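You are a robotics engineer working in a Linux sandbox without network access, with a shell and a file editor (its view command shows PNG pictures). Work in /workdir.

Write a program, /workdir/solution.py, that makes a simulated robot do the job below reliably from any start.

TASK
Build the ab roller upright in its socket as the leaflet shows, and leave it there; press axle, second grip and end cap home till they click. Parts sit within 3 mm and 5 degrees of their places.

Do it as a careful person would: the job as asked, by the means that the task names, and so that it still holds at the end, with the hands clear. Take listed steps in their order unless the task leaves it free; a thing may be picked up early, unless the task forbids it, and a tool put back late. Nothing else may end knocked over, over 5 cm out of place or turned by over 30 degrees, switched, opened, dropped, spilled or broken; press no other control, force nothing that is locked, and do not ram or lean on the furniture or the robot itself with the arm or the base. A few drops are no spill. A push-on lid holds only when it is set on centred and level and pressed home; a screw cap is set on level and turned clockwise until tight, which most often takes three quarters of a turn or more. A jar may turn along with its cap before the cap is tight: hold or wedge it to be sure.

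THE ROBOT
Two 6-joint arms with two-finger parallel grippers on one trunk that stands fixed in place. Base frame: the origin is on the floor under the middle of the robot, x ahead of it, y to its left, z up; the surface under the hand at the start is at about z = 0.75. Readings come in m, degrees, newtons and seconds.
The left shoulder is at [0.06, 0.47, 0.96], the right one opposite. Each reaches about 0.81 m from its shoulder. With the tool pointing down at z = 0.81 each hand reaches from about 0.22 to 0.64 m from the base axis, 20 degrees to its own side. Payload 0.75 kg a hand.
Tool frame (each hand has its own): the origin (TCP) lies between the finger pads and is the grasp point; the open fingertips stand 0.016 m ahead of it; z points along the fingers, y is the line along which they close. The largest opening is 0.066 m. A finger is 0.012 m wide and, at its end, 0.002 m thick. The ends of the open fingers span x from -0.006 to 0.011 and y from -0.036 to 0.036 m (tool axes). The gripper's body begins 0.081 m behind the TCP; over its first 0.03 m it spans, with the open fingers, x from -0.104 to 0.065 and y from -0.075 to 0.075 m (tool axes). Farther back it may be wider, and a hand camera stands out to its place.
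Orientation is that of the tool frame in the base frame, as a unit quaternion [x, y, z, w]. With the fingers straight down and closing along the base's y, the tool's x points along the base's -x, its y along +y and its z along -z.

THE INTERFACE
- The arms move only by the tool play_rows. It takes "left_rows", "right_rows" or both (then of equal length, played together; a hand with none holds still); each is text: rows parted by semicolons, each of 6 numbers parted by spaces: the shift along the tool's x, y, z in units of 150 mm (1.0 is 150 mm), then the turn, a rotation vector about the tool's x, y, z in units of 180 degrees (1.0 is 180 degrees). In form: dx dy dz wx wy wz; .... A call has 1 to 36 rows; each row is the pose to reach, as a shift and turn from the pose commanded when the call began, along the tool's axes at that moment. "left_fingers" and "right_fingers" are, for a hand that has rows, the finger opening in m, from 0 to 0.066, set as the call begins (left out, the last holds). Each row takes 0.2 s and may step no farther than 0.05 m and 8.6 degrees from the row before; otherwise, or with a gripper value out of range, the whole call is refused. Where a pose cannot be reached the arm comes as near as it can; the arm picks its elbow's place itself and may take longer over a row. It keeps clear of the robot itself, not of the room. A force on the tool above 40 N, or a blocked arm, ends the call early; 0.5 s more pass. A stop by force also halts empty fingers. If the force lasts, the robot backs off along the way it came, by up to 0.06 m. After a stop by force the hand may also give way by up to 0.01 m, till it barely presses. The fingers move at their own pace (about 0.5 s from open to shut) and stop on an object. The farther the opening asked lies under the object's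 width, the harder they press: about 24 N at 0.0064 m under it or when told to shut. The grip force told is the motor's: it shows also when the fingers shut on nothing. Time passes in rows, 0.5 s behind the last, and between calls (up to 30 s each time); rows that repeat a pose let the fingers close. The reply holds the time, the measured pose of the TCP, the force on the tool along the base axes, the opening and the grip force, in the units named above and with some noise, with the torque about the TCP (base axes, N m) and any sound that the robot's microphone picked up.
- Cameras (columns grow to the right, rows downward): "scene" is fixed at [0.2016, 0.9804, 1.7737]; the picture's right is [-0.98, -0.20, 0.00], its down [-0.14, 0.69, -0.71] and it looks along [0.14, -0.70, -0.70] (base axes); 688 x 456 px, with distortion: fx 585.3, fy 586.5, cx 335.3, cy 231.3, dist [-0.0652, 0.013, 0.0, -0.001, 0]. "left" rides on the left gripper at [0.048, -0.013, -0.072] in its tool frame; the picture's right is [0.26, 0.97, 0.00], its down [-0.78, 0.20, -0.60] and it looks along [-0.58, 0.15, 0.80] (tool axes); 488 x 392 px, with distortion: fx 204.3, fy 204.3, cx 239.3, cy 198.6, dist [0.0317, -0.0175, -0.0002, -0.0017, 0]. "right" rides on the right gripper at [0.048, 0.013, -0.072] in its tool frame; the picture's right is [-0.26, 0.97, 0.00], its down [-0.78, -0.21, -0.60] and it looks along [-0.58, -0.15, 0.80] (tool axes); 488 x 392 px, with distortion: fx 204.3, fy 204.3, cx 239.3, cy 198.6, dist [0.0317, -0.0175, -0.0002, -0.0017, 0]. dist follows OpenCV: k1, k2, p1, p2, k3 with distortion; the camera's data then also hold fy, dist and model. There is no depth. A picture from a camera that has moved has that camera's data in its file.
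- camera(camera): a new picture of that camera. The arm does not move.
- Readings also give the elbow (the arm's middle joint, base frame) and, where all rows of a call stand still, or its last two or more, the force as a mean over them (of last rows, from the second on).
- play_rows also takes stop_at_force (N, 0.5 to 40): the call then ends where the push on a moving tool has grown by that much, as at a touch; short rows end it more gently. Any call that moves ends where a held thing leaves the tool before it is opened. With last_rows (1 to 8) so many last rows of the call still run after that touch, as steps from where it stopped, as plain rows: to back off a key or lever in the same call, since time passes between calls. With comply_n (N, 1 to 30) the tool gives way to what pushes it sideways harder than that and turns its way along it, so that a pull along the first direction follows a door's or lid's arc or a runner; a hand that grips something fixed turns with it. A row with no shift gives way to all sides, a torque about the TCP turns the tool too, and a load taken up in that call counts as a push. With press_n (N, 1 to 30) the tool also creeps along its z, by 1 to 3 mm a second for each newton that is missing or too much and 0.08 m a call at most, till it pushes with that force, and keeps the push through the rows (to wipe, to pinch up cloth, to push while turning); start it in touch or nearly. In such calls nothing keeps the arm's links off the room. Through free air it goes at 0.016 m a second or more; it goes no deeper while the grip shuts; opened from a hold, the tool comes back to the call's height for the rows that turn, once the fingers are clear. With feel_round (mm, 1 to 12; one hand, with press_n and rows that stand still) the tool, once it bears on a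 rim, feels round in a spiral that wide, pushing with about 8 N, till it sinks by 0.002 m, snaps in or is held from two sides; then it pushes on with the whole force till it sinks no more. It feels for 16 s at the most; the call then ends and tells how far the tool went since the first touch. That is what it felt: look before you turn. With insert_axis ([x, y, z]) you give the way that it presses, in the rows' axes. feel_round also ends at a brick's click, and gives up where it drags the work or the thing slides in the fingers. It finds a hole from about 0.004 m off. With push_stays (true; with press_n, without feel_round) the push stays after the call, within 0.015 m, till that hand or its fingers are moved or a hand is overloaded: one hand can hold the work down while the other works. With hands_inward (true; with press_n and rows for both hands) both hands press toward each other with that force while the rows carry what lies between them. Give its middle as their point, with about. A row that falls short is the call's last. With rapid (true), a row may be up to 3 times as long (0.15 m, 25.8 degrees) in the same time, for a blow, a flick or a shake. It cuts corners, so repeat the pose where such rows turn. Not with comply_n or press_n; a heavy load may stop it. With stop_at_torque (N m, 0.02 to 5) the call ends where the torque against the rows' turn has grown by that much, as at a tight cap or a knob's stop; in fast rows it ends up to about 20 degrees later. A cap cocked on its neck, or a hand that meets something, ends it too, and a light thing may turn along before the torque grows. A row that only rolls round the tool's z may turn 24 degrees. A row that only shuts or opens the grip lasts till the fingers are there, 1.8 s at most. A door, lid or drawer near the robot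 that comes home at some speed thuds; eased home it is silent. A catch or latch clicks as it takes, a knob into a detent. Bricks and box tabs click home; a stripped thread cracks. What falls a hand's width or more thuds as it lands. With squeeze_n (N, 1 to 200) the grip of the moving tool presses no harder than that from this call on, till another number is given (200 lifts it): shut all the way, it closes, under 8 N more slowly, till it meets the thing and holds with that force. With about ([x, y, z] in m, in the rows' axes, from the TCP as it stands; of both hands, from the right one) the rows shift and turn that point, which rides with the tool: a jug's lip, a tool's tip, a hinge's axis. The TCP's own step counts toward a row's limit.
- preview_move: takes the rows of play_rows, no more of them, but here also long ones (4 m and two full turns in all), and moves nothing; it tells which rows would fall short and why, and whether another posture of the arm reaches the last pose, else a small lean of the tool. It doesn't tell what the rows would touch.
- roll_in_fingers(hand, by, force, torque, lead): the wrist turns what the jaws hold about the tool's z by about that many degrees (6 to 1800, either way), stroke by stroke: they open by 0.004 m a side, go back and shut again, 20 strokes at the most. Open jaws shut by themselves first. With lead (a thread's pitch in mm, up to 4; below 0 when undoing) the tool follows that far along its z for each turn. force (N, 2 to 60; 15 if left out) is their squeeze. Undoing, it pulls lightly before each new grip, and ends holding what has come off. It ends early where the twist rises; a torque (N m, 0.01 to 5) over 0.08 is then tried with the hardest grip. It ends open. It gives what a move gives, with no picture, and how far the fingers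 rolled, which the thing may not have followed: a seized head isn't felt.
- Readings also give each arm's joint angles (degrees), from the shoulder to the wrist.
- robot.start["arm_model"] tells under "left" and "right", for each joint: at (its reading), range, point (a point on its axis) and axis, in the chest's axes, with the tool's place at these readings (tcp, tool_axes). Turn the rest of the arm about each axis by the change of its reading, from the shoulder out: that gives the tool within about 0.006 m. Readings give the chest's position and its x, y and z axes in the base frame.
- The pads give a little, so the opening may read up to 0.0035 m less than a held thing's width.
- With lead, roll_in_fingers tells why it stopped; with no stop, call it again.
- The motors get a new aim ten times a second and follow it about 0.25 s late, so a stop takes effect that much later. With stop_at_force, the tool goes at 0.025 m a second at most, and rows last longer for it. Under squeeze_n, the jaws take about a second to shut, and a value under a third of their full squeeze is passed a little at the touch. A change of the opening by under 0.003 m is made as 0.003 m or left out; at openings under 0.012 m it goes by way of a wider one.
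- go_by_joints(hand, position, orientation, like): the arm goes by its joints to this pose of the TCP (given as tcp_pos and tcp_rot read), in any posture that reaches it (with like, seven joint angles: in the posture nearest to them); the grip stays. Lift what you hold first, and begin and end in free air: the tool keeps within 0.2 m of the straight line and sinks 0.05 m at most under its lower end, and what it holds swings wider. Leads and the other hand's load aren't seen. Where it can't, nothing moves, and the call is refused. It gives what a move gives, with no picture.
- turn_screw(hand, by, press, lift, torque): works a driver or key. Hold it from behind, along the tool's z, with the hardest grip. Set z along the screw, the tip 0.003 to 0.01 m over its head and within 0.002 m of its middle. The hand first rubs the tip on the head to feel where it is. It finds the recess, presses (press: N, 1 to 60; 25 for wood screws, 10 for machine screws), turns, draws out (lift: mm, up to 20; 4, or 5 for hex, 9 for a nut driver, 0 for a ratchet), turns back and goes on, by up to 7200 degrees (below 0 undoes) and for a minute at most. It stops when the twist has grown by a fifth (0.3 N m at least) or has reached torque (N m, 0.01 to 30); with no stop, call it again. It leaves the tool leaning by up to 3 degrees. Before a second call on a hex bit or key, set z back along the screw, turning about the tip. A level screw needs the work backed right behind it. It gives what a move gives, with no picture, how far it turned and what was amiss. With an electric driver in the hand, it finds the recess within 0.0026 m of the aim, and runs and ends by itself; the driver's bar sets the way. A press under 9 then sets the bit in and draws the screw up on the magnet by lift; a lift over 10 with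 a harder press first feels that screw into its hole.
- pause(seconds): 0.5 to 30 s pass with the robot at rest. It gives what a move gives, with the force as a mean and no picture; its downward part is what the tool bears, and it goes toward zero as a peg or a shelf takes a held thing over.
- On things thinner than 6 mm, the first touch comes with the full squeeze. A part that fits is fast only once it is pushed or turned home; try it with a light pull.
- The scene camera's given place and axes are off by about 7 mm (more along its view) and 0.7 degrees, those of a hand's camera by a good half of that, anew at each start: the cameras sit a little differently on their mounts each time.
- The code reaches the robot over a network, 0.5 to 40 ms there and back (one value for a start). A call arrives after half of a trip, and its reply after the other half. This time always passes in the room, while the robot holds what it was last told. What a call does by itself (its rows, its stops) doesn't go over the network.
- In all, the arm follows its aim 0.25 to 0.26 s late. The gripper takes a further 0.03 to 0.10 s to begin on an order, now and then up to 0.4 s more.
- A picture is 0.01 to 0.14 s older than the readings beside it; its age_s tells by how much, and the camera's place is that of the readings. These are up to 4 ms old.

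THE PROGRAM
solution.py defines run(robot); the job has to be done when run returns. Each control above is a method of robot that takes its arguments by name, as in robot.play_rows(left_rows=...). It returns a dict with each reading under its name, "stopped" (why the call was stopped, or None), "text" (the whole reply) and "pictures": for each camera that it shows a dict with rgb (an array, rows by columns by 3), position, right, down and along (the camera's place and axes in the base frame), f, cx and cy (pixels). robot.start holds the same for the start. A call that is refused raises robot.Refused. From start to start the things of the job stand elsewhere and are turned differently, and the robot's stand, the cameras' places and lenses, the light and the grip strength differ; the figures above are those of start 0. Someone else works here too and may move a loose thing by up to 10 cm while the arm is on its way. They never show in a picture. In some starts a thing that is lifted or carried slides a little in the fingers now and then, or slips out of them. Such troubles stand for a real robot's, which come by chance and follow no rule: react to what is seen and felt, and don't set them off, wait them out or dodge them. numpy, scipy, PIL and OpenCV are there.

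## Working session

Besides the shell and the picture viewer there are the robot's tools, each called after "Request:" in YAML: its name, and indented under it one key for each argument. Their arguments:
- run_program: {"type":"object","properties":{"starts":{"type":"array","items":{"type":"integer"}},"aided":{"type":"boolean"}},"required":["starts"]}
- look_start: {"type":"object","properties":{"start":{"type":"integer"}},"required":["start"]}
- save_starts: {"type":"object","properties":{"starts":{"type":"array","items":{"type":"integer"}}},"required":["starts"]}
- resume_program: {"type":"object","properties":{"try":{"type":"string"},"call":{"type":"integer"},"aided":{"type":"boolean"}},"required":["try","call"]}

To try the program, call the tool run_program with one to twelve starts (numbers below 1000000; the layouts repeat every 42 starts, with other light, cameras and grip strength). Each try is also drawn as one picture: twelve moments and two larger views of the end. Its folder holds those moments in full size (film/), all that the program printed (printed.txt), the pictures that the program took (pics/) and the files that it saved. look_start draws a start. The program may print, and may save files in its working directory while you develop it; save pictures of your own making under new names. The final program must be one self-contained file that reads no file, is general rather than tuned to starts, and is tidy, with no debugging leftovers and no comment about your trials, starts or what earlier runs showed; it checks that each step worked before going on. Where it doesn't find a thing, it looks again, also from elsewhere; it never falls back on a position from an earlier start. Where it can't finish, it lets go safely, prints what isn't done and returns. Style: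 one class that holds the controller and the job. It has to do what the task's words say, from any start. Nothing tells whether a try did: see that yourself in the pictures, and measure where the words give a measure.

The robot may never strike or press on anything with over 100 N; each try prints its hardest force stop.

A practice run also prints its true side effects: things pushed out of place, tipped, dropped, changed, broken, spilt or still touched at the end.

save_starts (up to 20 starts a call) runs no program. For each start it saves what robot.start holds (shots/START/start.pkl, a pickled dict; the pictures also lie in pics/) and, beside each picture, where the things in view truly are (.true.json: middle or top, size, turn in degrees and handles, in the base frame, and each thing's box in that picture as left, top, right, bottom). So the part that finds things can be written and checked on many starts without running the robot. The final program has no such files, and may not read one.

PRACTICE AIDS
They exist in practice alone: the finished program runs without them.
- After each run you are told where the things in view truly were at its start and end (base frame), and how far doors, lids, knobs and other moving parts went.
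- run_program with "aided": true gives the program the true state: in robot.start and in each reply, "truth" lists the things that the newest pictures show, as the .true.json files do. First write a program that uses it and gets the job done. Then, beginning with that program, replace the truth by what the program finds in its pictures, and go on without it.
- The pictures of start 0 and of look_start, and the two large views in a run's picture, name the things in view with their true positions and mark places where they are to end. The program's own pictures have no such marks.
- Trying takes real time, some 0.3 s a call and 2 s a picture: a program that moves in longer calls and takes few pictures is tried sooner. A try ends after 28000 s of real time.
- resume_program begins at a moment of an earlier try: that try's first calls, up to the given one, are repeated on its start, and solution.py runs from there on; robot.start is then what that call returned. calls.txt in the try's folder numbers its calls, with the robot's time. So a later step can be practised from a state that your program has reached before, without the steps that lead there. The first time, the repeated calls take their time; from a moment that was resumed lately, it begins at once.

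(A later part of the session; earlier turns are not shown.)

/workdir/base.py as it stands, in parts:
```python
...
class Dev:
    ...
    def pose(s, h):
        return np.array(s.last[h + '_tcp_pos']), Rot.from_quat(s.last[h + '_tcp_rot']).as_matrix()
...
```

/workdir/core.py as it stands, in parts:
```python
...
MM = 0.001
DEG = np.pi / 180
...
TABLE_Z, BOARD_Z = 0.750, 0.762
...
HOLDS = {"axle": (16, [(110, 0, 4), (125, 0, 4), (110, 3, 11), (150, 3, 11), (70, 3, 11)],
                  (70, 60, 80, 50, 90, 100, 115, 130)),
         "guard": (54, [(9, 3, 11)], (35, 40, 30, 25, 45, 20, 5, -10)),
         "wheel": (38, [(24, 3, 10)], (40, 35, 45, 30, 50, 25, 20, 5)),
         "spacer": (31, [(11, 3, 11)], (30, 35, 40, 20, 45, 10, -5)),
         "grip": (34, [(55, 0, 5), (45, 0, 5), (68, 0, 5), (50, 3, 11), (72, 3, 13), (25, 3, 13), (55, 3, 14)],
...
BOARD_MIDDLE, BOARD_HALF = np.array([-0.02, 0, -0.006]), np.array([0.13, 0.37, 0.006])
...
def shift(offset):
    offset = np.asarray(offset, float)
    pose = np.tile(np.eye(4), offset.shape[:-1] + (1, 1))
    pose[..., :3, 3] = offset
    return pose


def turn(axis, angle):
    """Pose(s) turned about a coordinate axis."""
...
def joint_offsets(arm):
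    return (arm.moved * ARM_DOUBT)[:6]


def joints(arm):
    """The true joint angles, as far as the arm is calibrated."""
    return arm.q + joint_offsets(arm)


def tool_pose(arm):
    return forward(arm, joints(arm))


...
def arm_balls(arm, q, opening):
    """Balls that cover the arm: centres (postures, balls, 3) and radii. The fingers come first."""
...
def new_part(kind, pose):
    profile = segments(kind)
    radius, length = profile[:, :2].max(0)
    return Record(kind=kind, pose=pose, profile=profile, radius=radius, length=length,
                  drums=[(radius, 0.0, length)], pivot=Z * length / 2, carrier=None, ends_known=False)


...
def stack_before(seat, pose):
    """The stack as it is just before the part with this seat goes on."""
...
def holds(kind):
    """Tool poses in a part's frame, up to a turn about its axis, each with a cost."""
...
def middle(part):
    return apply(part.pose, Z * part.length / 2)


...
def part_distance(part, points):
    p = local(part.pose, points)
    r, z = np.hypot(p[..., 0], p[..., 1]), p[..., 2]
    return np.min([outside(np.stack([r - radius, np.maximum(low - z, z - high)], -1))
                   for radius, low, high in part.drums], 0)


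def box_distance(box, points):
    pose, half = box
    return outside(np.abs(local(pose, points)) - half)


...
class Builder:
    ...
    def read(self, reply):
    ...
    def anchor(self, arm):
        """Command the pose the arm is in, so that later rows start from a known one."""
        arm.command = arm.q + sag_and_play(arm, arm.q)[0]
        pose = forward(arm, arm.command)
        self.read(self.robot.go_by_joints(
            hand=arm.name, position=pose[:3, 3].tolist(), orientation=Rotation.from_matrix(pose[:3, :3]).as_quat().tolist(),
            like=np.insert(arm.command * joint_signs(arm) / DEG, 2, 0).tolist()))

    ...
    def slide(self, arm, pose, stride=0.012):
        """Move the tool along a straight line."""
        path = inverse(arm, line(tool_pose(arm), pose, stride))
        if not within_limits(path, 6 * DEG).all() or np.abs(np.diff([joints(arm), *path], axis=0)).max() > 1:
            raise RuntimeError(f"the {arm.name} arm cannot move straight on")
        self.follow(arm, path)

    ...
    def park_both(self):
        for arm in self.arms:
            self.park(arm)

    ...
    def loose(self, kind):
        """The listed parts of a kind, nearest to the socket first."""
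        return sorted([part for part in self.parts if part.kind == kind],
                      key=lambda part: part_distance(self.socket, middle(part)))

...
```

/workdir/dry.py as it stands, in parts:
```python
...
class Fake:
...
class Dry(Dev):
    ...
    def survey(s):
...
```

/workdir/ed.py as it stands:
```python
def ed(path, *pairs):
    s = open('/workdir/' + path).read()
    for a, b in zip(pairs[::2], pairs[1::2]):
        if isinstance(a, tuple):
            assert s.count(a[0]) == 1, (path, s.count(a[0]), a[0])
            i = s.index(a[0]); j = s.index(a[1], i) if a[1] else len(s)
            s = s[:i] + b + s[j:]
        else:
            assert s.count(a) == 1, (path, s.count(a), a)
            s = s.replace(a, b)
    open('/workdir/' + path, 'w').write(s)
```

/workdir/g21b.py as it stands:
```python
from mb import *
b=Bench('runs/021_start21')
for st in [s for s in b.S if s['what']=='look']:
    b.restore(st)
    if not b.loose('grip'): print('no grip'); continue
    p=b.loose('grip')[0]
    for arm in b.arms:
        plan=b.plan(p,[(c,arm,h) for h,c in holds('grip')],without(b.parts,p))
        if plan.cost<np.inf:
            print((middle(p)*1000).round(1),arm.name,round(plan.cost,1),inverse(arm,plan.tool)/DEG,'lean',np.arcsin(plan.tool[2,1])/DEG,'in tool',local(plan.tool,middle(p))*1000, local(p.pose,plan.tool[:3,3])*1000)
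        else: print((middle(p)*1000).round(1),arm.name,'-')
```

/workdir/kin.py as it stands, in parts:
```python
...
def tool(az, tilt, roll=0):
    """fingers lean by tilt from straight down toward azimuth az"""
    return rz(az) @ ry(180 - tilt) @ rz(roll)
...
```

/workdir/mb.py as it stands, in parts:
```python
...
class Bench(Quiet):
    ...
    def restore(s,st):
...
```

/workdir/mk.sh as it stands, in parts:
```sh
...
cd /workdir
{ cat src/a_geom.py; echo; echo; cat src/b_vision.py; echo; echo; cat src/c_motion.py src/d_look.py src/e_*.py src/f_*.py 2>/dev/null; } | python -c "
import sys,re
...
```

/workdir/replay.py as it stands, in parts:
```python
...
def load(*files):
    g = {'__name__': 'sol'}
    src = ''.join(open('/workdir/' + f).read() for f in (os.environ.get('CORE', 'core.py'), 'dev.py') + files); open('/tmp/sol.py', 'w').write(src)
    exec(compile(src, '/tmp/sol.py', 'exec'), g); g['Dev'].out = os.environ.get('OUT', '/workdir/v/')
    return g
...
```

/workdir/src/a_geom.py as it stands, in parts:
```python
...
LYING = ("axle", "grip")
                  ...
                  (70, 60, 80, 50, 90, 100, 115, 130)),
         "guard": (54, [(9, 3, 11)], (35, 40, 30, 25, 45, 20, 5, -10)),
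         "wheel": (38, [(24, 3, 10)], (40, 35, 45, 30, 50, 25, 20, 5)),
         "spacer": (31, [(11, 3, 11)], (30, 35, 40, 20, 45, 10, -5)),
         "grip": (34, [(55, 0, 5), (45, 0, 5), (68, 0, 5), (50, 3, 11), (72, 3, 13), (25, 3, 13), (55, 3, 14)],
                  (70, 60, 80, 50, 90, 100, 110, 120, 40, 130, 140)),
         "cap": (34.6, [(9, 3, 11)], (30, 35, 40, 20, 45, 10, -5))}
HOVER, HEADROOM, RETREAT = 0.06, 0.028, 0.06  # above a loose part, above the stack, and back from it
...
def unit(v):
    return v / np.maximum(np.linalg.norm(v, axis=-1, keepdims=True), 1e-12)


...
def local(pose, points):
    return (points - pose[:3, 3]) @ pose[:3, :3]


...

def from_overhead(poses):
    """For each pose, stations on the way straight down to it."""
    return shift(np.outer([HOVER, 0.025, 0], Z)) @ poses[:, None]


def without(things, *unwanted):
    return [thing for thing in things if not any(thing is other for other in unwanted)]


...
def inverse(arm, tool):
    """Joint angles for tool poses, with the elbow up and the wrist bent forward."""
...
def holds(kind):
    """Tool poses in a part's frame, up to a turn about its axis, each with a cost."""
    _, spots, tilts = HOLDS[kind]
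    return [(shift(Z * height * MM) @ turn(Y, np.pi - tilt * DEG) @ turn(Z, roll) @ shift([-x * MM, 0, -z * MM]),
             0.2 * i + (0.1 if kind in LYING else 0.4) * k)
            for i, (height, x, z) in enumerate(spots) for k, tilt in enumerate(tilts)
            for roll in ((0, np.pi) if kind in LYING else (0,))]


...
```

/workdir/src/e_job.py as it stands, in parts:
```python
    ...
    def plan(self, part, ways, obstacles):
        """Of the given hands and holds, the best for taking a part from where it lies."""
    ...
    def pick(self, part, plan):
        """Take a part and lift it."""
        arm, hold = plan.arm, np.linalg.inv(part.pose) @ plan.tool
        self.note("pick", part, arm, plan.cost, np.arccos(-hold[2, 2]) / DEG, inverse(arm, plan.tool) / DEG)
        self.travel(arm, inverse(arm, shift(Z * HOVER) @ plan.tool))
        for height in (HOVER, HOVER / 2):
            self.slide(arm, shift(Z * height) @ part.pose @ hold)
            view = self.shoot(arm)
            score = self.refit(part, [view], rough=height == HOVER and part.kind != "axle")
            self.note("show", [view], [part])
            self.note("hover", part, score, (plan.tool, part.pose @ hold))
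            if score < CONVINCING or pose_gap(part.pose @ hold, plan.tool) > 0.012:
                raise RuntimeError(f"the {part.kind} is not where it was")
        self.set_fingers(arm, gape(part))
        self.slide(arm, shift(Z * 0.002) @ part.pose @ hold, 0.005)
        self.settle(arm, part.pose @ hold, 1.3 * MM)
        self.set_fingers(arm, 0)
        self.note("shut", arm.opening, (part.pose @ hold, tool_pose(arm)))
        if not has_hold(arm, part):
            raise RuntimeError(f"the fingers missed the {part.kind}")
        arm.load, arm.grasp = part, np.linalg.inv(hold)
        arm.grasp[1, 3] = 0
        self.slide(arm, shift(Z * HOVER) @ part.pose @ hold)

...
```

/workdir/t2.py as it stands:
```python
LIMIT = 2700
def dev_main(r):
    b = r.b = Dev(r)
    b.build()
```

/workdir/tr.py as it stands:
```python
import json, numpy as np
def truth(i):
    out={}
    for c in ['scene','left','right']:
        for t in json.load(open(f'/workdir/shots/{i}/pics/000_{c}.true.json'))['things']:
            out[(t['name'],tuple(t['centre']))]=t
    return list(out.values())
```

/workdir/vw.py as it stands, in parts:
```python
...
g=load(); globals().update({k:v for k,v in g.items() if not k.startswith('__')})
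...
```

```bash
cd /workdir && python - <<'E'
import pickle,numpy as np,glob
R=[]
for f in glob.glob('runs/*/log.pkl'):
    try: L=pickle.load(open(f,'rb'))
    except Exception: continue
    for h in('left','right'):
        v=[(rep[h+'_joint angles'][1],k,rep[h+'_tcp_pos'],rep[h+'_ft_force']) for k,(n,kw,rep,*_) in enumerate(L) if h+'_joint angles' in rep]
        if v: R.append((*max(v),h,f))
for r in sorted(R)[-10:]: print(r)
E
sed -n 128,135p runs/022_start21/dev.txt | cut -c1-250; ls runs/022_start21/pics | sed -n '100,130p' | tr '\n' ' '
```

```text
(65.0, 147, [0.5121, -0.0961, 0.7814], [-6.9, -4.1, 1.4], 'right', 'runs/021_start18/log.pkl')
(65.7, 107, [0.5065, 0.084, 0.8816], [-10.5, 4.2, 5.2], 'left', 'runs/022_start0/log.pkl')
(65.8, 438, [0.5056, 0.0052, 0.8484], [-12.2, 6.6, 2.1], 'left', 'runs/020_start11/log.pkl')
(66.0, 29, [0.4867, 0.0802, 0.8469], [-12.8, 5.6, 0.7], 'left', 'runs/018_start8/log.pkl')
(66.3, 29, [0.4881, 0.08, 0.8465], [-6.4, 4.0, 1.2], 'left', 'runs/019_start8/log.pkl')
(67.0, 466, [0.5357, -0.145, 0.8398], [-14.0, -4.3, 3.0], 'right', 'runs/020_start11/log.pkl')
(67.1, 265, [0.5509, 0.1229, 0.8556], [-14.2, 3.9, 1.8], 'left', 'runs/020_start21/log.pkl')
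(68.1, 574, [0.6681, -0.0547, 0.804], [-5.6, -3.3, 13.6], 'right', 'runs/022_start21/log.pkl')
(68.5, 311, [0.4048, 0.1563, 0.7953], [10.8, 14.9, -5.7], 'right', 'runs/020_start14/log.pkl')
(68.8, 496, [0.5194, 0.0361, 0.7836], [6.5, 4.7, 2.5], 'right', 'runs/022_start24/log.pkl')
  [o041] #433 ends grip [663.  -49.3 765.9] ax [ 41.1 -48.9  -0.5] [0.97 0.81]
#433 detour grip [663.  -49.3 765.9] ax [ 41.1 -48.9  -0.5] 9.331 11.21 ('right', np.float64(8.2), np.float64(1.3), array([-0.04, -0.26,  0.02]))
#433 pick grip [663.  -49.3 765.9] ax [ 41.1 -48.9  -0.5] right 8.161 90 [32.23 69.27 38.92 15.06 27.   70.69]
  [o042] #436 hover grip [663.2 -49.3 765.7] ax [ 40.8 -49.2  -0.1] 0.9466 [ 0.07  0.04 -0.2  -0.33 -0.29 -0.39]
  [o043] #438 hover grip [663.3 -49.1 766. ] ax [ 40.8 -49.2  -0.1] 0.9528 [ 0.14  0.23  0.15 -0.3  -0.26 -0.36]
Mishap: the right arm stopped short: out of reach.
#443 trouble the right arm stopped short: out of reach
socket [466.6  36.5 778.9] ax [-0. -0. 90.] 0.97 0
202_left.png 203_right.json 203_right.png 212_left.json 212_left.png 213_right.json 213_right.png 218_left.json 218_left.png 221_left.json 221_left.png 223_left.json 223_left.png 225_left.json 225_left.png 228_right.json 228_right.png 230_right.json 230_right.png 232_right.json 232_right.png 235_right.json 235_right.png 238_right.json 238_right.png 240_right.json 240_right.png 245_right.json 245_right.png 247_right.json 247_right.png 
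```

```bash
cd /workdir && cat > g21c.py <<'E'
from mb import *
import pickle
b=Bench('runs/022_start21'); st=[s for s in b.S if s['what']=='pick' and s['call']==433][0]; b.restore(st); p=st['part']; arm=b.arms[1]
L=pickle.load(open('runs/022_start21/log.pkl','rb'))
print(joint_offsets(arm)/DEG,'plan',st['tool'][:3,3]*1000)
print([ (q.kind,(middle(q)*1000).round()) for q in b.parts])
for k in range(435,444):
    if 'right_tcp_pos' not in L[k][2]: continue
    b.read(L[k][2]); (c,),r=arm_balls(arm,joints(arm),arm.opening)
    G={'board':box_distance((b.board@shift(BOARD_MIDDLE),BOARD_HALF),c)-r,'table':c[:,2]-TABLE_Z-r}
    for i,bx in enumerate(b.boxes): G['box%d'%i]=box_distance(bx,c)-r
    for o in b.parts: G[o.kind]=part_distance(o,c)-r
    print(k,tool_pose(arm)[:3,3]*1000,joints(arm)/DEG,arm.opening,arm.force,L[k][2]['right_torque'],{n:(int(g.argmin()),round(g.min()*1000)) for n,g in G.items() if g.min()<.02})
    t=[t for t in L[k][2].get('truth',[]) if 'bare' in t['name']]
    if t: print('   ',t[0]['centre'])
E
python g21c.py; ls runs/022_start21/film; grep -n "" runs/022_start21/calls.txt | sed -n '441,443p' | cut -c1-200
```

```text
[-0.47  0.18 -0.37  3.27 -1.56 -1.7 ] plan [663.63 -61.53 778.16]
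[('socket', array([467.,  37., 779.])), ('stack', array([467.,  37., 883.])), ('cap', array([ 363., -170.,  769.])), ('grip', array([663., -49., 766.]))]
435 [663.6  -61.65 838.38] [32.17 62.78 40.23 13.28 31.94 73.  ] 0.066 [ 6.2  2.7 -0.7] [0.01, -0.08, -0.02] {}
    [0.661, -0.058, 0.766]
437 [664.77 -63.04 807.44] [32.19 65.88 39.98 13.17 29.18 72.8 ] 0.066 [-11.5  -7.3   2.7] [-0.04, 0.14, 0.01] {'grip': (9, 3)}
    [0.661, -0.058, 0.766]
439 [664.92 -62.35 807.69] [32.34 65.87 40.04 12.47 28.85 73.3 ] 0.045 [-9.34 -6.11  2.47] [0.05, 0.05, 0.01] {'grip': (9, 1)}
    [0.661, -0.058, 0.766]
440 [672.73 -55.69 809.65] [32.38 67.76 37.32 13.98 26.82 72.1 ] 0.0438 [-8.8 -5.9 15.9] [-0.14, 0.29, 0.03] {'grip': (9, -2)}
    [0.667, -0.054, 0.767]
441 [673.02 -55.57 809.37] [32.38 67.63 37.86 14.38 25.98 71.7 ] 0.0428 [-6.8 -4.6 23.5] [0.08, 0.13, -0.03] {'grip': (9, -2)}
    [0.667, -0.053, 0.767]
442 [672.42 -56.01 808.91] [32.48 67.3  38.66 13.78 25.35 72.1 ] 0.042 [ 8.2  3.8 28.1] [-0.05, 0.41, 0.08] {'grip': (9, -2)}
    [0.667, -0.053, 0.767]
443 [672.9  -55.22 809.92] [32.53 67.38 38.4  13.67 25.31 72.2 ] 0.0445 [4.3 2.6 1.6] [-0.03, 0.2, 0.02] {'grip': (9, -2)}
    [0.667, -0.053, 0.767]
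00_0s.png
01_40s.png
02_108s.png
03_169s.png
04_325s.png
05_457s.png
06_714s.png
07_978s.png
08_1207s.png
09_1417s.png
10_1747s.png
11_2021s.png
441:441 1035.0 s play_rows
442:442 1035.8 s play_rows
443:443 1036.6 s go_by_joints
```

View /workdir/runs/022_start21/o043.jpg

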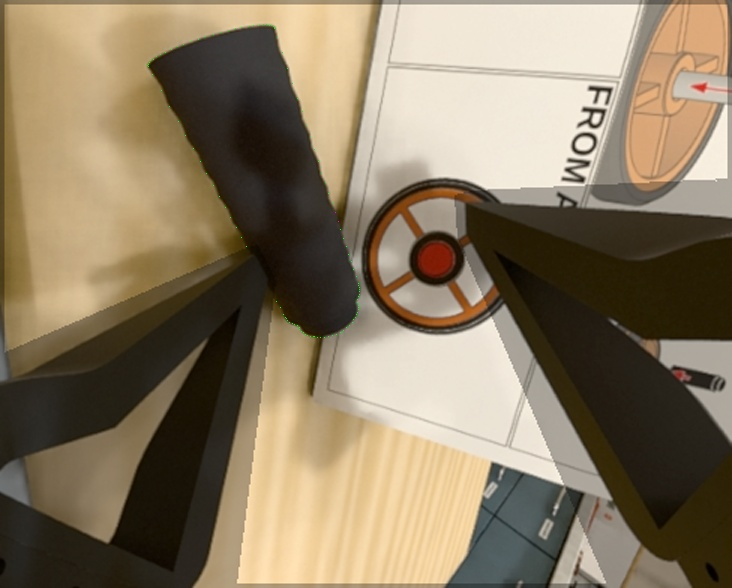

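```bash
cd /workdir && python - <<'E'
from ed import ed
ed('src/a_geom.py','''def from_overhead(poses):
    """For each pose, stations on the way straight down to it."""
    return shift(np.outer([HOVER, 0.025, 0], Z)) @ poses[:, None]
''','''def raised(tool, height):
    """Tool pose(s) moved upward, as steeply as can be without a finger passing over what lies between them."""
    closing = tool[..., :3, 1]
    return shift(height * unit(Z - closing * closing[..., 2:])) @ tool


def from_overhead(tools):
    """For each tool pose, stations on the way down to it."""
    return np.stack([raised(tools, height) for height in (HOVER, 0.025, 0)], 1)
''')
ed('src/e_job.py','inverse(arm, shift(Z * HOVER) @ plan.tool)','inverse(arm, raised(plan.tool, HOVER))',
'self.slide(arm, shift(Z * height) @ part.pose @ hold)','self.slide(arm, raised(part.pose @ hold, height))',
'self.slide(arm, shift(Z * 0.002) @ part.pose @ hold, 0.005)','self.slide(arm, raised(part.pose @ hold, 0.002), 0.005)',
'self.slide(arm, shift(Z * HOVER) @ part.pose @ hold)','self.slide(arm, raised(part.pose @ hold, HOVER))')
E
./mk.sh dev.py t2.py; python g21b.py | grep right | cut -c1-120; timeout 200 python dry.py 21 0 24 39
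```

```text
1613 final.py
[663.6 -50.  766.1] right 8.0 [32.44 69.08 39.26 13.07 26.55 72.42] lean 45.99975828892202 in tool [ 9.5 -3.6 14. ] [-12
[663.4 -48.8 764.4] right 8.9 [32.47 69.53 38.69 13.46 26.73 72.32] lean 45.999778145779686 in tool [ 9.5 -3.6 14. ] [-1
[663.4 -48.8 764.3] right 9.0 [32.3  69.68 38.4  14.63 27.04 71.29] lean 45.99703139347423 in tool [ 9.5 -3.6 14. ] [-12
[663.1 -49.1 764.5] right 8.8 [32.47 69.34 39.05 13.48 26.54 72.41] lean 45.999520463001296 in tool [ 9.5 -3.6 14. ] [-1
[663.1 -48.9 764.5] right 9.0 [32.12 69.66 38.42 15.95 27.26 70.09] lean 45.99102368891846 in tool [ 9.5 -3.6 14. ] [-12
[663.1 -49.  764.9] right 8.6 [32.63 69.22 39.21 12.39 26.36 73.14] lean 45.999204722965224 in tool [ 9.5 -3.6 14. ] [-1
[663.  -49.1 764.8] right 8.6 [32.52 69.24 39.19 13.16 26.47 72.38] lean 45.999895240104436 in tool [ 9.5 -3.6 14. ] [-1
[663.  -49.1 765. ] right 8.7 [32.3  69.38 38.9  14.71 26.86 71.39] lean 45.99560598016123 in tool [ 9.5 -3.6 14. ] [-12
[663. -49. 765.] right 8.6 [32.62 69.17 39.28 12.47 26.34 73.2 ] lean 45.99968482369378 in tool [ 9.5 -3.6 14. ] [-12.31
[662.9 -49.  764.8] right 8.8 [32.41 69.33 39.03 14.02 26.66 71.95] lean 45.99835491741669 in tool [ 9.5 -3.6 14. ] [-12
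[663.9 -49.1 764.3] right 8.9 [32.57 69.54 38.67 12.35 26.58 73.45] lean 45.99989362139987 in tool [ 9.5 -3.6 14. ] [-12
[663.  -49.5 765.3] right 8.3 [ 34.71  69.43  39.24 -15.05  25.44  99.28] lean 45.996258859861115 in tool [26.14 -3.6   
21 ok 721s cpu19 ax:R70/0.4 gu:L35/0.4 >none wh:R40/0.6 sp:L40/2.3 wh:L40/0.4 gu:R40/0.8 >(7) gr:R80/6.6 gr:R70/0.4 ca:L40/1.0
0 ok 757s cpu18 ax:R70/0.4 w22,0.5 gu:L35/0.7 >(inf) sp:L35/0.6 wh:R40/0.6 sp:L35/1.2 wh:L40/0.5 gu:R35/0.6 gr:R80/4.6 ca:R35/0.8
24 ok 758s cpu22 ax:L70/0.4 w30,0.8 gu:L35/0.6 >(6) sp:L30/0.3 wh:L40/0.8 sp:L30/0.6 wh:R40/1.0 gu:L35/0.4 gr:R60/3.9 ca:L30/0.1
39 ok 750s cpu21 ax:L70/1.4 gu:R35/0.5 wh:L40/1.3 sp:L30/0.5 wh:R40/0.5 gu:L40/1.0 gr:L90/4.5 w32,0.9 ca:R40/1.4
```

Request:
run_program:
  starts: [21,25,26,27,28,29,30,31]
  aided: true

```text
start 21: the program ran to its end; ended at 1222 s after 545 calls; force stops 0; side effects: none; picture: runs/023_start21/film.png
truly, at the start (base frame, m): hand guard middle [0.516, 0.102, 0.768], turned 4.0 degrees; roller wheel middle [0.444, 0.369, 0.776], turned -129.0 degrees; wheel spacer middle [0.412, 0.111, 0.77], turned -60.0 degrees; roller wheel middle [0.488, -0.247, 0.776], turned 101.0 degrees; hand guard middle [0.442, -0.093, 0.768], turned -118.0 degrees; roller axle middle [0.356, 0.02, 0.78], turned -172.0 degrees; bare roller grip middle [0.661, -0.058, 0.766], turned -140.0 degrees; grip end cap middle [0.359, -0.174, 0.769], turned 113.0 degrees; capped roller grip middle [0.466, 0.031, 0.812], turned -82.0 degrees; ab roller board middle [0.446, 0.028, 0.773], turned -82.0 degrees
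truly, at the end (base frame, m): roller wheel middle [0.465, 0.032, 0.932], turned -47.0 degrees; wheel spacer middle [0.466, 0.032, 0.91], turned -35.0 degrees; roller wheel middle [0.466, 0.032, 0.888], turned -130.0 degrees; hand guard middle [0.466, 0.032, 0.952], turned 163.0 degrees; bare roller grip middle [0.466, 0.031, 1.008], turned -161.0 degrees; grip end cap middle [0.466, 0.031, 1.053], turned 118.0 degrees

start 25: the program ran to its end; ended at 1142 s after 506 calls; force stops 0; side effects: none; picture: runs/023_start25/film.png
truly, at the start (base frame, m): hand guard middle [0.454, 0.183, 0.768], turned 45.0 degrees; roller wheel middle [0.414, 0.347, 0.776], turned -83.0 degrees; wheel spacer middle [0.368, 0.158, 0.77], turned -142.0 degrees; roller wheel middle [0.554, -0.227, 0.776], turned -59.0 degrees; hand guard middle [0.292, 0.271, 0.768], turned -86.0 degrees; roller axle middle [0.323, 0.06, 0.78], turned -167.0 degrees; bare roller grip middle [0.548, 0.053, 0.778], turned -107.0 degrees; grip end cap middle [0.372, -0.075, 0.769], turned 17.0 degrees; capped roller grip middle [0.432, 0.081, 0.812], turned -77.0 degrees; ab roller board middle [0.413, 0.076, 0.773], turned -77.0 degrees
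truly, at the end (base frame, m): hand guard middle [0.432, 0.08, 0.868], turned 150.0 degrees; roller wheel middle [0.432, 0.081, 0.888], turned -23.0 degrees; wheel spacer middle [0.432, 0.08, 0.91], turned -131.0 degrees; roller wheel middle [0.432, 0.08, 0.932], turned 56.0 degrees; hand guard middle [0.432, 0.08, 0.952], turned -14.0 degrees; bare roller grip middle [0.432, 0.08, 1.008], turned -67.0 degrees; grip end cap middle [0.432, 0.08, 1.053], turned -19.0 degrees

start 26: the program ran to its end; ended at 1202 s after 538 calls; force stops 0; side effects: none; picture: runs/023_start26/film.png
truly, at the start (base frame, m): hand guard middle [0.452, 0.113, 0.768], turned -86.0 degrees; roller wheel middle [0.369, 0.32, 0.776], turned 115.0 degrees; wheel spacer middle [0.392, -0.085, 0.77], turned -5.0 degrees; roller wheel middle [0.478, -0.279, 0.776], turned -82.0 degrees; hand guard middle [0.44, -0.142, 0.768], turned 15.0 degrees; roller axle middle [0.306, -0.028, 0.78], turned -173.0 degrees; bare roller grip middle [0.566, -0.043, 0.766], turned -16.0 degrees; grip end cap middle [0.337, -0.267, 0.769], turned 180.0 degrees; capped roller grip middle [0.416, -0.018, 0.812], turned -83.0 degrees; ab roller board middle [0.396, -0.021, 0.773], turned -83.0 degrees; ab roller leaflet middle [0.689, 0.016, 0.883], turned -83.0 degrees
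truly, at the end (base frame, m): hand guard middle [0.416, -0.018, 0.952], turned -38.0 degrees; roller wheel middle [0.416, -0.018, 0.932], turned 43.0 degrees; wheel spacer middle [0.416, -0.019, 0.91], turned -18.0 degrees; roller wheel middle [0.416, -0.019, 0.888], turned 32.0 degrees; hand guard middle [0.416, -0.018, 0.868], turned 55.0 degrees; bare roller grip middle [0.416, -0.019, 1.008], turned 108.0 degrees; grip end cap middle [0.416, -0.019, 1.053], turned 77.0 degrees

start 27: the program ran to its end; ended at 1154 s after 495 calls; force stops 0; side effects: none; picture: runs/023_start27/film.png
truly, at the start (base frame, m): hand guard middle [0.369, 0.22, 0.768], turned -77.0 degrees; roller wheel middle [0.339, 0.386, 0.776], turned 166.0 degrees; wheel spacer middle [0.276, 0.097, 0.77], turned -6.0 degrees; roller wheel middle [0.493, -0.211, 0.776], turned -64.0 degrees; hand guard middle [0.383, 0.02, 0.768], turned 73.0 degrees; roller axle middle [0.235, 0.086, 0.78], turned -167.0 degrees; bare roller grip middle [0.457, 0.052, 0.778], turned -59.0 degrees; grip end cap middle [0.275, -0.101, 0.769], turned -163.0 degrees; capped roller grip middle [0.344, 0.107, 0.812], turned -77.0 degrees; ab roller board middle [0.325, 0.102, 0.773], turned -77.0 degrees; ab roller leaflet middle [0.662, 0.172, 0.883], turned -79.0 degrees; red gym shorts middle [0.597, 0.642, 0.782], its own corners (two of the hem, then the upper outer ends) [[0.553, 0.64, 0.751], [0.592, 0.522, 0.751], [0.696, 0.545, 0.756], [0.689, 0.676, 0.752]], the middle of its top edge [0.642, 0.576, 0.751], 18% lying open
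truly, at the end (base frame, m): hand guard middle [0.344, 0.106, 0.952], turned 38.0 degrees; roller wheel middle [0.344, 0.107, 0.888], turned -98.0 degrees; wheel spacer middle [0.344, 0.107, 0.91], turned -126.0 degrees; roller wheel middle [0.344, 0.106, 0.932], turned 63.0 degrees; hand guard middle [0.344, 0.106, 0.868], turned 12.0 degrees; bare roller grip middle [0.344, 0.106, 1.008], turned -125.0 degrees; grip end cap middle [0.344, 0.106, 1.053], turned -129.0 degrees; red gym shorts middle [0.597, 0.642, 0.782], its own corners (two of the hem, then the upper outer ends) [[0.553, 0.64, 0.751], [0.592, 0.522, 0.751], [0.696, 0.545, 0.756], [0.689, 0.676, 0.752]], the middle of its top edge [0.642, 0.576, 0.751], 18% lying open

start 28: the program ran to its end; ended at 1356 s after 553 calls; force stops 0; side effects: none; picture: runs/023_start28/film.png
truly, at the start (base frame, m): hand guard middle [0.294, 0.21, 0.768], turned -26.0 degrees; roller wheel middle [0.454, 0.299, 0.776], turned -108.0 degrees; wheel spacer middle [0.304, 0.09, 0.77], turned 166.0 degrees; roller wheel middle [0.369, -0.296, 0.776], turned -27.0 degrees; hand guard middle [0.332, -0.104, 0.768], turned -21.0 degrees; roller axle middle [0.248, -0.001, 0.78], turned 171.0 degrees; bare roller grip middle [0.444, -0.139, 0.778], turned -97.0 degrees; grip end cap middle [0.23, -0.15, 0.769], turned 179.0 degrees; capped roller grip middle [0.356, -0.023, 0.812], turned -99.0 degrees; ab roller board middle [0.337, -0.02, 0.773], turned -99.0 degrees; ab roller leaflet middle [0.661, -0.072, 0.883], turned -101.0 degrees
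truly, at the end (base frame, m): hand guard middle [0.294, 0.21, 0.768], turned -26.0 degrees; roller wheel middle [0.454, 0.299, 0.776], turned -108.0 degrees; wheel spacer middle [0.294, 0.013, 0.77], turned 165.0 degrees; roller wheel middle [0.356, -0.023, 0.888], turned 81.0 degrees; hand guard middle [0.357, -0.023, 0.868], turned 3.0 degrees; roller axle middle [0.357, -0.023, 0.911], turned 129.0 degrees; bare roller grip middle [0.444, -0.139, 0.778], turned -97.0 degrees; grip end cap middle [0.23, -0.15, 0.769], turned 179.0 degrees

start 29: the program ran to its end; ended at 1106 s after 490 calls; force stops 0; side effects: none; picture: runs/023_start29/film.png
truly, at the start (base frame, m): hand guard middle [0.478, -0.05, 0.768], turned 164.0 degrees; roller wheel middle [0.516, 0.18, 0.776], turned 91.0 degrees; wheel spacer middle [0.414, -0.011, 0.77], turned 110.0 degrees; roller wheel middle [0.421, -0.406, 0.776], turned 21.0 degrees; hand guard middle [0.405, -0.234, 0.768], turned 66.0 degrees; roller axle middle [0.316, -0.09, 0.78], turned 174.0 degrees; bare roller grip middle [0.49, -0.196, 0.778], turned 4.0 degrees; grip end cap middle [0.28, -0.288, 0.769], turned 37.0 degrees; capped roller grip middle [0.426, -0.106, 0.812], turned -96.0 degrees; ab roller board middle [0.406, -0.104, 0.773], turned -96.0 degrees
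truly, at the end (base frame, m): roller wheel middle [0.425, -0.105, 0.888], turned 122.0 degrees; wheel spacer middle [0.426, -0.105, 0.91], turned 163.0 degrees; roller wheel middle [0.425, -0.105, 0.932], turned -63.0 degrees; hand guard middle [0.425, -0.106, 0.952], turned -31.0 degrees; bare roller grip middle [0.425, -0.105, 1.008], turned -153.0 degrees; grip end cap middle [0.425, -0.106, 1.053], turned -59.0 degrees

start 30: the program ran to its end; ended at 1312 s after 580 calls; force stops 0; side effects: none; picture: runs/023_start30/film.png
truly, at the start (base frame, m): hand guard middle [0.415, 0.163, 0.768], turned -84.0 degrees; roller wheel middle [0.352, 0.327, 0.776], turned 83.0 degrees; wheel spacer middle [0.344, 0.117, 0.77], turned 61.0 degrees; roller wheel middle [0.38, -0.303, 0.776], turned 29.0 degrees; hand guard middle [0.411, -0.093, 0.768], turned -2.0 degrees; roller axle middle [0.265, 0.048, 0.78], turned -174.0 degrees; bare roller grip middle [0.492, 0.213, 0.773], turned 46.0 degrees; grip end cap middle [0.321, -0.175, 0.769], turned -71.0 degrees; capped roller grip middle [0.376, 0.054, 0.812], turned -84.0 degrees; ab roller board middle [0.356, 0.052, 0.773], turned -84.0 degrees; ab roller leaflet middle [0.674, 0.118, 0.883], turned -82.0 degrees
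truly, at the end (base frame, m): hand guard middle [0.376, 0.054, 0.868], turned -106.0 degrees; roller wheel middle [0.375, 0.054, 0.888], turned 152.0 degrees; wheel spacer middle [0.376, 0.054, 0.91], turned 80.0 degrees; roller wheel middle [0.375, 0.053, 0.932], turned -34.0 degrees; hand guard middle [0.375, 0.053, 0.952], turned 35.0 degrees; bare roller grip middle [0.376, 0.054, 1.008], turned 89.0 degrees; grip end cap middle [0.376, 0.054, 1.053], turned -54.0 degrees

start 31: the program ran to its end; ended at 1357 s after 600 calls; force stops 0; side effects: none; picture: runs/023_start31/film.png
truly, at the start (base frame, m): hand guard middle [0.482, 0.162, 0.768], turned -79.0 degrees; roller wheel middle [0.409, 0.355, 0.776], turned 62.0 degrees; wheel spacer middle [0.391, 0.024, 0.77], turned 143.0 degrees; roller wheel middle [0.573, -0.24, 0.776], turned 174.0 degrees; hand guard middle [0.515, -0.013, 0.768], turned -175.0 degrees; roller axle middle [0.342, 0.034, 0.78], turned -169.0 degrees; bare roller grip middle [0.622, 0.017, 0.767], turned -131.0 degrees; grip end cap middle [0.388, -0.092, 0.769], turned -125.0 degrees; capped roller grip middle [0.452, 0.049, 0.812], turned -79.0 degrees; ab roller board middle [0.432, 0.046, 0.773], turned -79.0 degrees
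truly, at the end (base frame, m): hand guard middle [0.451, 0.05, 0.952], turned -55.0 degrees; roller wheel middle [0.451, 0.05, 0.888], turned 153.0 degrees; wheel spacer middle [0.451, 0.05, 0.91], turned -84.0 degrees; roller wheel middle [0.451, 0.049, 0.932], turned 140.0 degrees; hand guard middle [0.452, 0.049, 0.868], turned 149.0 degrees; bare roller grip middle [0.451, 0.05, 1.008], turned -78.0 degrees; grip end cap middle [0.451, 0.05, 1.053], turned -149.0 degrees
```

```bash
cd /workdir && python sm.py runs/023*
```

```text
023_start21 ends[0.58 0.49] #87 ax:R70/0.5 
   !!#97 the right arm stopped short: stopped in row 5 (right hand): the held thing left the tool; the commanded pose is now the 
   ends[0.63 0.5 ] #128 ax:R70/0.5 15N* =4.6(0.71) #177 gu:L35/0.4 =0.2(0.79) ends[0.94 0.81] >gr-none #253 wh:R40/0.6 slid#267[4, 0, 4, 0, 0, 0] =-0.7(0.90) #301 sp:L40/2.3 =-0.0(0.72) #343 wh:L40/0.4 =0.0(0.91) #383 gu:R40/0.8 =0.0(0.84) >gr #426 gr:R100/8.0 #452 gr:R70/0.9 18N* =-0.0(0.90) #501 ca:L40/1.0 18N* =-0.5(0.88) |The roller is built and stands in its socket. |real 1390 cpu 117 mem 462
023_start25 ends[0.78 0.5 ] #82 ax:L70/0.4 21N* =1.2(0.77) #128 gu:L35/0.6 =0.1(0.76) ends[0.97 0.84] >gr #198 gr:L70/1.8 #219 wh:L40/0.7 =0.1(0.87) #267 sp:L40/2.0 =0.1(0.74) #316 wh:R40/1.2 =0.2(0.91) #363 gu:L35/0.4 =-0.1(0.83) #404 gr:L70/0.6 18N* =0.4(0.77) #455 ca:L30/0.2 12N* =-0.3(0.90) |The roller is built and stands in its socket. |real 1328 cpu 100 mem 460
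023_start26 ends[0.75 0.53] #79 ax:R70/0.4 slid#95[4, 1, -2, 0, 0, 0] 24N* =-0.5(0.70) #132 gu:R35/0.6 =0.2(0.76) ends[0.89 0.79] >sp #201 sp:R30/0.2 #224 wh:R40/0.6 slid#247[2, 0, 6, 0, -1, 0] =-0.0(0.86) #271 sp:R30/0.4 =0.2(0.61) #313 wh:L40/0.5 
   !!#324 the left arm stopped short: stopped in row 7 (left hand): the held thing left the tool; the commanded pose is now the me
   #351 wh:L40/0.5 =0.1(0.87) #397 gu:L35/0.3 =-0.2(0.74) ends[0.9  0.86] #440 gr:R50/1.5 21N* =0.2(0.88) #491 ca:R30/0.4 18N* =0.1(0.88) |The roller is built and stands in its socket. |real 1362 cpu 109 mem 520
023_start27 ends[0.93 0.58] #86 ax:L70/0.9 18N* =0.6(0.79) #129 gu:L35/0.8 =0.2(0.72) ends[0.97 0.8 ] >sp #199 sp:L30/2.7 #220 wh:L40/0.9 =0.0(0.92) #264 sp:L30/0.2 =0.0(0.72) #306 wh:R40/0.5 =0.6(0.91) #349 gu:L40/0.9 =-0.2(0.81) #392 gr:R70/3.2 24N* =-1.5(0.78) #443 ca:L30/1.3 24N* =-0.1(0.90) |The roller is built and stands in its socket. |real 1359 cpu 98 mem 486
023_start28 ends[0.87 0.65] #82 ax:R70/1.1 low#98[0.64, 0.85, 0.0, 0.47] 24N* =1.4(0.67) #135 gu:R35/0.7 =0.1(0.80) ends[0.97 0.81] #202 wh:R40/0.7 =-0.2(0.87) #250 sp:L30/0.4 
   !!#256 the spacer is not where it was
   >sp-none 
   !!#287 the spacer cannot be got at
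   >sp-none 
   !!#314 the spacer cannot be got at
   >sp-none 
   !!#341 the spacer cannot be got at
   >sp-none 
   !!#366 the spacer cannot be got at
   >sp-none 
   !!#393 the spacer cannot be got at
   >sp-none 
   !!#421 the spacer cannot be got at
   >sp-none 
   !!#448 the spacer cannot be got at
   >sp-none 
   !!#475 the spacer cannot be got at
   >sp-none 
   !!#499 the spacer cannot be got at
   >sp-none 
   !!#524 the spacer cannot be got at
   >sp-none 
   !!#549 the spacer cannot be got at
   |Not done. Still to be fitted: spacer, wheel, guard, grip, cap |real 1377 cpu 152 mem 464
023_start29 ends[0.69 0.59] #82 ax:R70/0.4 12N* =4.0(0.73) #132 gu:L45/3.0 =0.4(0.81) ends[0.97 0.82] #204 wh:L45/2.3 =1.1(0.89) #254 sp:L45/2.6 =0.1(0.78) #300 wh:R40/0.6 =0.1(0.91) #349 gu:R35/0.4 =-0.1(0.82) #390 gr:R60/0.7 18N* =-0.4(0.94) #444 ca:R30/0.4 21N* =-0.6(0.89) |The roller is built and stands in its socket. |real 1319 cpu 97 mem 490
023_start30 ends[0.58 0.46] #84 ax:L70/0.4 21N =3.0(0.74) PUSH 21N* =-2.8(0.68) #173 gu:L35/1.1 =0.1(0.78) ends[0.96 0.78] >sp #241 sp:L30/0.3 #268 wh:L40/0.7 
   !!#271 the wheel is not where it was
   ends[0.95 0.75] #306 wh:L40/0.7 =0.0(0.88) #354 sp:L30/0.3 =0.0(0.73) #395 wh:R40/0.4 =0.1(0.87) #438 gu:R35/1.2 =-0.2(0.82) #481 gr:L90/1.9 18N* =0.0(0.95) #531 ca:L35/0.7 24N* =-0.4(0.85) |The roller is built and stands in its socket. |real 1458 cpu 114 mem 467
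023_start31 ends[0.7  0.49] #85 ax:R70/1.3 low#116[0.74, 0.77, 0.43, 0.51] 24N* =0.8(0.76) #137 gu:R40/0.9 =0.2(0.77) ends[0.97 0.86] >gr #207 gr:L130/2.3 >sp #228 sp:L30/0.5 #255 wh:L40/0.6 =-0.1(0.89) #303 sp:L30/0.4 =0.0(0.72) #343 wh:R40/0.7 =0.1(0.93) #387 gu:L40/0.8 
   !!#393 the guard is not where it was
   >gu #421 gu:L45/5.0 #448 gu:L35/0.4 =-0.0(0.83) ends[0.98 0.79] #500 gr:L70/0.5 24N* =-0.1(0.96) #556 ca:L35/0.8 15N* =-0.3(0.92) |The roller is built and stands in its socket. |real 1507 cpu 108 mem 455
```

```bash
cd /workdir && cat > und.py <<'E'
import sys
sys.argv=sys.argv[:1]+['0','1']
from dry import *
import copy
rng=np.random.default_rng(1)
H0=copy.deepcopy(HOLDS)
def allholds(kind,tilts,rolls,spots):
    return [(shift(Z*h*MM)@turn(Y,np.pi-t*DEG)@turn(Z,r)@shift([-x*MM,0,-z*MM]),0) for h,x,z in spots for t in tilts for r in rolls]
for kind,seat in (('spacer',.14),('guard',.184),('cap',.2838)):
    res=[]
    for i in range(0,40,4):
        r=Fake(i); b=Dry(r); b.story=[]
        for a in b.arms: b.anchor(a)
        b.survey(); b.park_both(); st=stack_before(seat,b.stack.pose); b.parts=[b.socket,st]
        for n in range(40):
            p=new_part(kind,np.eye(4)); rad=rng.uniform(.034+p.radius,.11); a=rng.uniform(0,6.283)
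            p.pose=b.board@shift([rad*np.cos(a),rad*np.sin(a),0])
            if min(box_distance(bx,middle(p)) for bx in b.boxes)<p.radius: continue
            _,spots,tilts=HOLDS[kind]
            row=[rad]
            for hs in (holds(kind),allholds(kind,(45,48,50,52,55),(0,),spots),allholds(kind,(35,40,45,48,50,52,55),(0,np.pi),spots),allholds(kind,(35,40,45,48,50,52,55),(0,np.pi),spots+[(spots[0][0]+1,3,15)])):
                row.append(b.plan(p,[(0,a,h) for a in b.arms for h,c in hs],b.parts).cost<np.inf)
            res.append(row)
    res=np.array(res); res[:,1:]=np.maximum.accumulate(res[:,1:],1)
    for lo in np.arange(.04,.11,.01):
        m=(res[:,0]>=lo)&(res[:,0]<lo+.01)
        if m.any(): print(kind,round(lo*1000),m.sum(),res[m,1:].mean(0))
E
timeout 550 python und.py; python ev.py runs/02[0-3]* 2>/dev/null | cut -c1-200 | head -60
```

```text
spacer 40 2 [0. 0. 0. 0.]
spacer 50 61 [0.   0.16 0.16 0.49]
spacer 60 76 [0.   0.74 0.74 0.75]
spacer 70 69 [0.42 0.67 0.68 0.75]
spacer 80 58 [0.81 0.83 0.86 0.9 ]
spacer 90 71 [0.9  0.92 0.93 0.96]
spacer 100 51 [0.92 0.92 0.94 0.94]
guard 60 63 [0.   0.17 0.21 0.63]
guard 70 86 [0.   0.79 0.83 0.86]
guard 80 77 [0.53 0.71 0.74 0.74]
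guard 90 72 [0.85 0.85 0.9  0.92]
guard 100 65 [0.92 0.92 0.94 0.95]
cap 50 54 [0.   0.02 0.02 0.09]
cap 60 75 [0.   0.16 0.17 0.61]
cap 70 67 [0.   0.88 0.9  0.96]
cap 80 77 [0.55 0.83 0.87 0.87]
cap 90 56 [0.8  0.82 0.89 0.91]
cap 100 53 [0.83 0.85 0.87 0.87]
020_start10
020_start11
   #307 t915 grip end cap [[0.339, -0.186, 0.769]]->[0.374, -0.25, 0.769] az1.00
   #729 STOP stopped in row 6 (right hand): the held thing left the tool; the commanded pose is now the measured one
020_start13
   #23 t67 roller wheel [[0.457, 0.186, 0.776]]->[0.386, 0.175, 0.776] az1.00
020_start14
020_start21
020_start23
   #554 t1180 hand guard [[0.357, 0.21, 0.768]]->[0.3, 0.292, 0.768] az1.00
020_start7
   #82 STOP stopped in row 6 (right hand): the held thing left the tool; the commanded pose is now the measured one
020_start9
   #253 t613 roller wheel [[0.342, 0.351, 0.776]]->[0.334, 0.322, 0.776] az1.00
021_start10
021_start15
   #131 t378 hand guard [[0.405, 0.036, 0.768]]->[0.415, 0.09, 0.768] az1.00
021_start17
021_start18
021_start19
   #180 t492 grip end cap [[0.328, -0.263, 0.769]]->[0.284, -0.328, 0.769] az1.00
021_start20
021_start21
   #59 t179 hand guard [[0.442, -0.093, 0.768]]->[0.423, -0.046, 0.768] az1.00
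021_start22
022_start0
022_start2
022_start20
   #144 STOP stopped in row 5 (left hand): the held thing left the tool; the commanded pose is now the measured one
   #243 STOP stopped in row 5 (left hand): the held thing left the tool; the commanded pose is now the measured one
   #329 STOP stopped in row 7 (left hand): the held thing left the tool; the commanded pose is now the measured one
022_start21
   #301 STOP stopped in row 11 (left hand): the held thing left the tool; the commanded pose is now the measured one
   #301 t739 roller wheel [[0.442, 0.37, 0.828]]->[0.47, 0.341, 0.776] az1.00
022_start24
   #365 STOP stopped in row 7 (right hand): the held thing left the tool; the commanded pose is now the measured one
022_start3
022_start5
022_start6
023_start21
   #96 STOP stopped in row 5 (right hand): the held thing left the tool; the commanded pose is now the measured one
023_start25
023_start26
   #323 STOP stopped in row 7 (left hand): the held thing left the tool; the commanded pose is now the measured one
023_start27
023_start28
   #255 t638 wheel spacer [[0.304, 0.091, 0.77]]->[0.294, 0.013, 0.77] az1.00
023_start29
023_start30
   #237 t604 roller wheel [[0.352, 0.327, 0.776]]->[0.312, 0.244, 0.776] az1.00
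023_start31
   #392 t944 hand guard [[0.482, 0.162, 0.768]]->[0.405, 0.132, 0.768] az1.00
```

```bash
cd /workdir && python - <<'E'
from ed import ed
ed('src/a_geom.py','"guard": (54, [(9, 3, 11)], (35, 40, 30, 25, 45, 20, 5, -10))','"guard": (54, [(9, 3, 11), (9, 3, 15)], (35, 40, 30, 25, 45, 20, 5, -10, 49, 52))',
'"spacer": (31, [(11, 3, 11)], (30, 35, 40, 20, 45, 10, -5))','"spacer": (31, [(11, 3, 11), (12, 3, 15)], (30, 35, 40, 20, 45, 10, -5, 49, 52))',
'"cap": (34.6, [(9, 3, 11)], (30, 35, 40, 20, 45, 10, -5))','"cap": (34.6, [(9, 3, 11), (10, 3, 15)], (30, 35, 40, 20, 45, 10, -5, 49, 52))',
'0.2 * i + (0.1 if kind in LYING else 0.4) * k)','0.2 * i + 0.1 * k if kind in LYING else 3 * i + 0.4 * k)')
E
./mk.sh dev.py t2.py; sed -i 's/for hs in (holds(kind),.*/for hs in (holds(kind),):/' und.py; timeout 300 python und.py | awk '{printf "%s ", $0} END {print ""}'
cat > g28.py <<'E'
from mb import *
b=Bench('runs/023_start28')
for st in [s for s in b.S if s['what']=='look'][1:5]:
    b.restore(st); p=b.loose('spacer')[0]
    for arm in b.arms:
        plan=b.plan(p,[(c,arm,h) for h,c in holds('spacer')],without(b.parts,p))
        if plan.cost<np.inf: print((local(b.board,middle(p))*1000).round(1),arm.name,round(plan.cost,1),inverse(arm,plan.tool)/DEG,np.arccos(-plan.tool[2,2])/DEG,local(plan.tool,middle(p))*1000)
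        else: print(arm.name,'-')
E
python g28.py
```

```text
1613 final.py
spacer 40 2 [0.] spacer 50 61 [0.44] spacer 60 76 [0.75] spacer 70 69 [0.71] spacer 80 58 [0.88] spacer 90 71 [0.94] spacer 100 51 [0.94] guard 60 63 [0.59] guard 70 86 [0.83] guard 80 77 [0.71] guard 90 72 [0.88] guard 100 65 [0.94] cap 50 54 [0.] cap 60 75 [0.6] cap 70 67 [0.94] cap 80 77 [0.82] cap 90 56 [0.86] cap 100 53 [0.87] 
[-69.8 104.1   7.9] left 0.3 [-44.69  32.5  105.73 -44.84  42.8  109.32] 29.75311699103077 [ 4.5  -0.02 13.6 ]
right -
left -
right -
left -
right -
left -
right -
```

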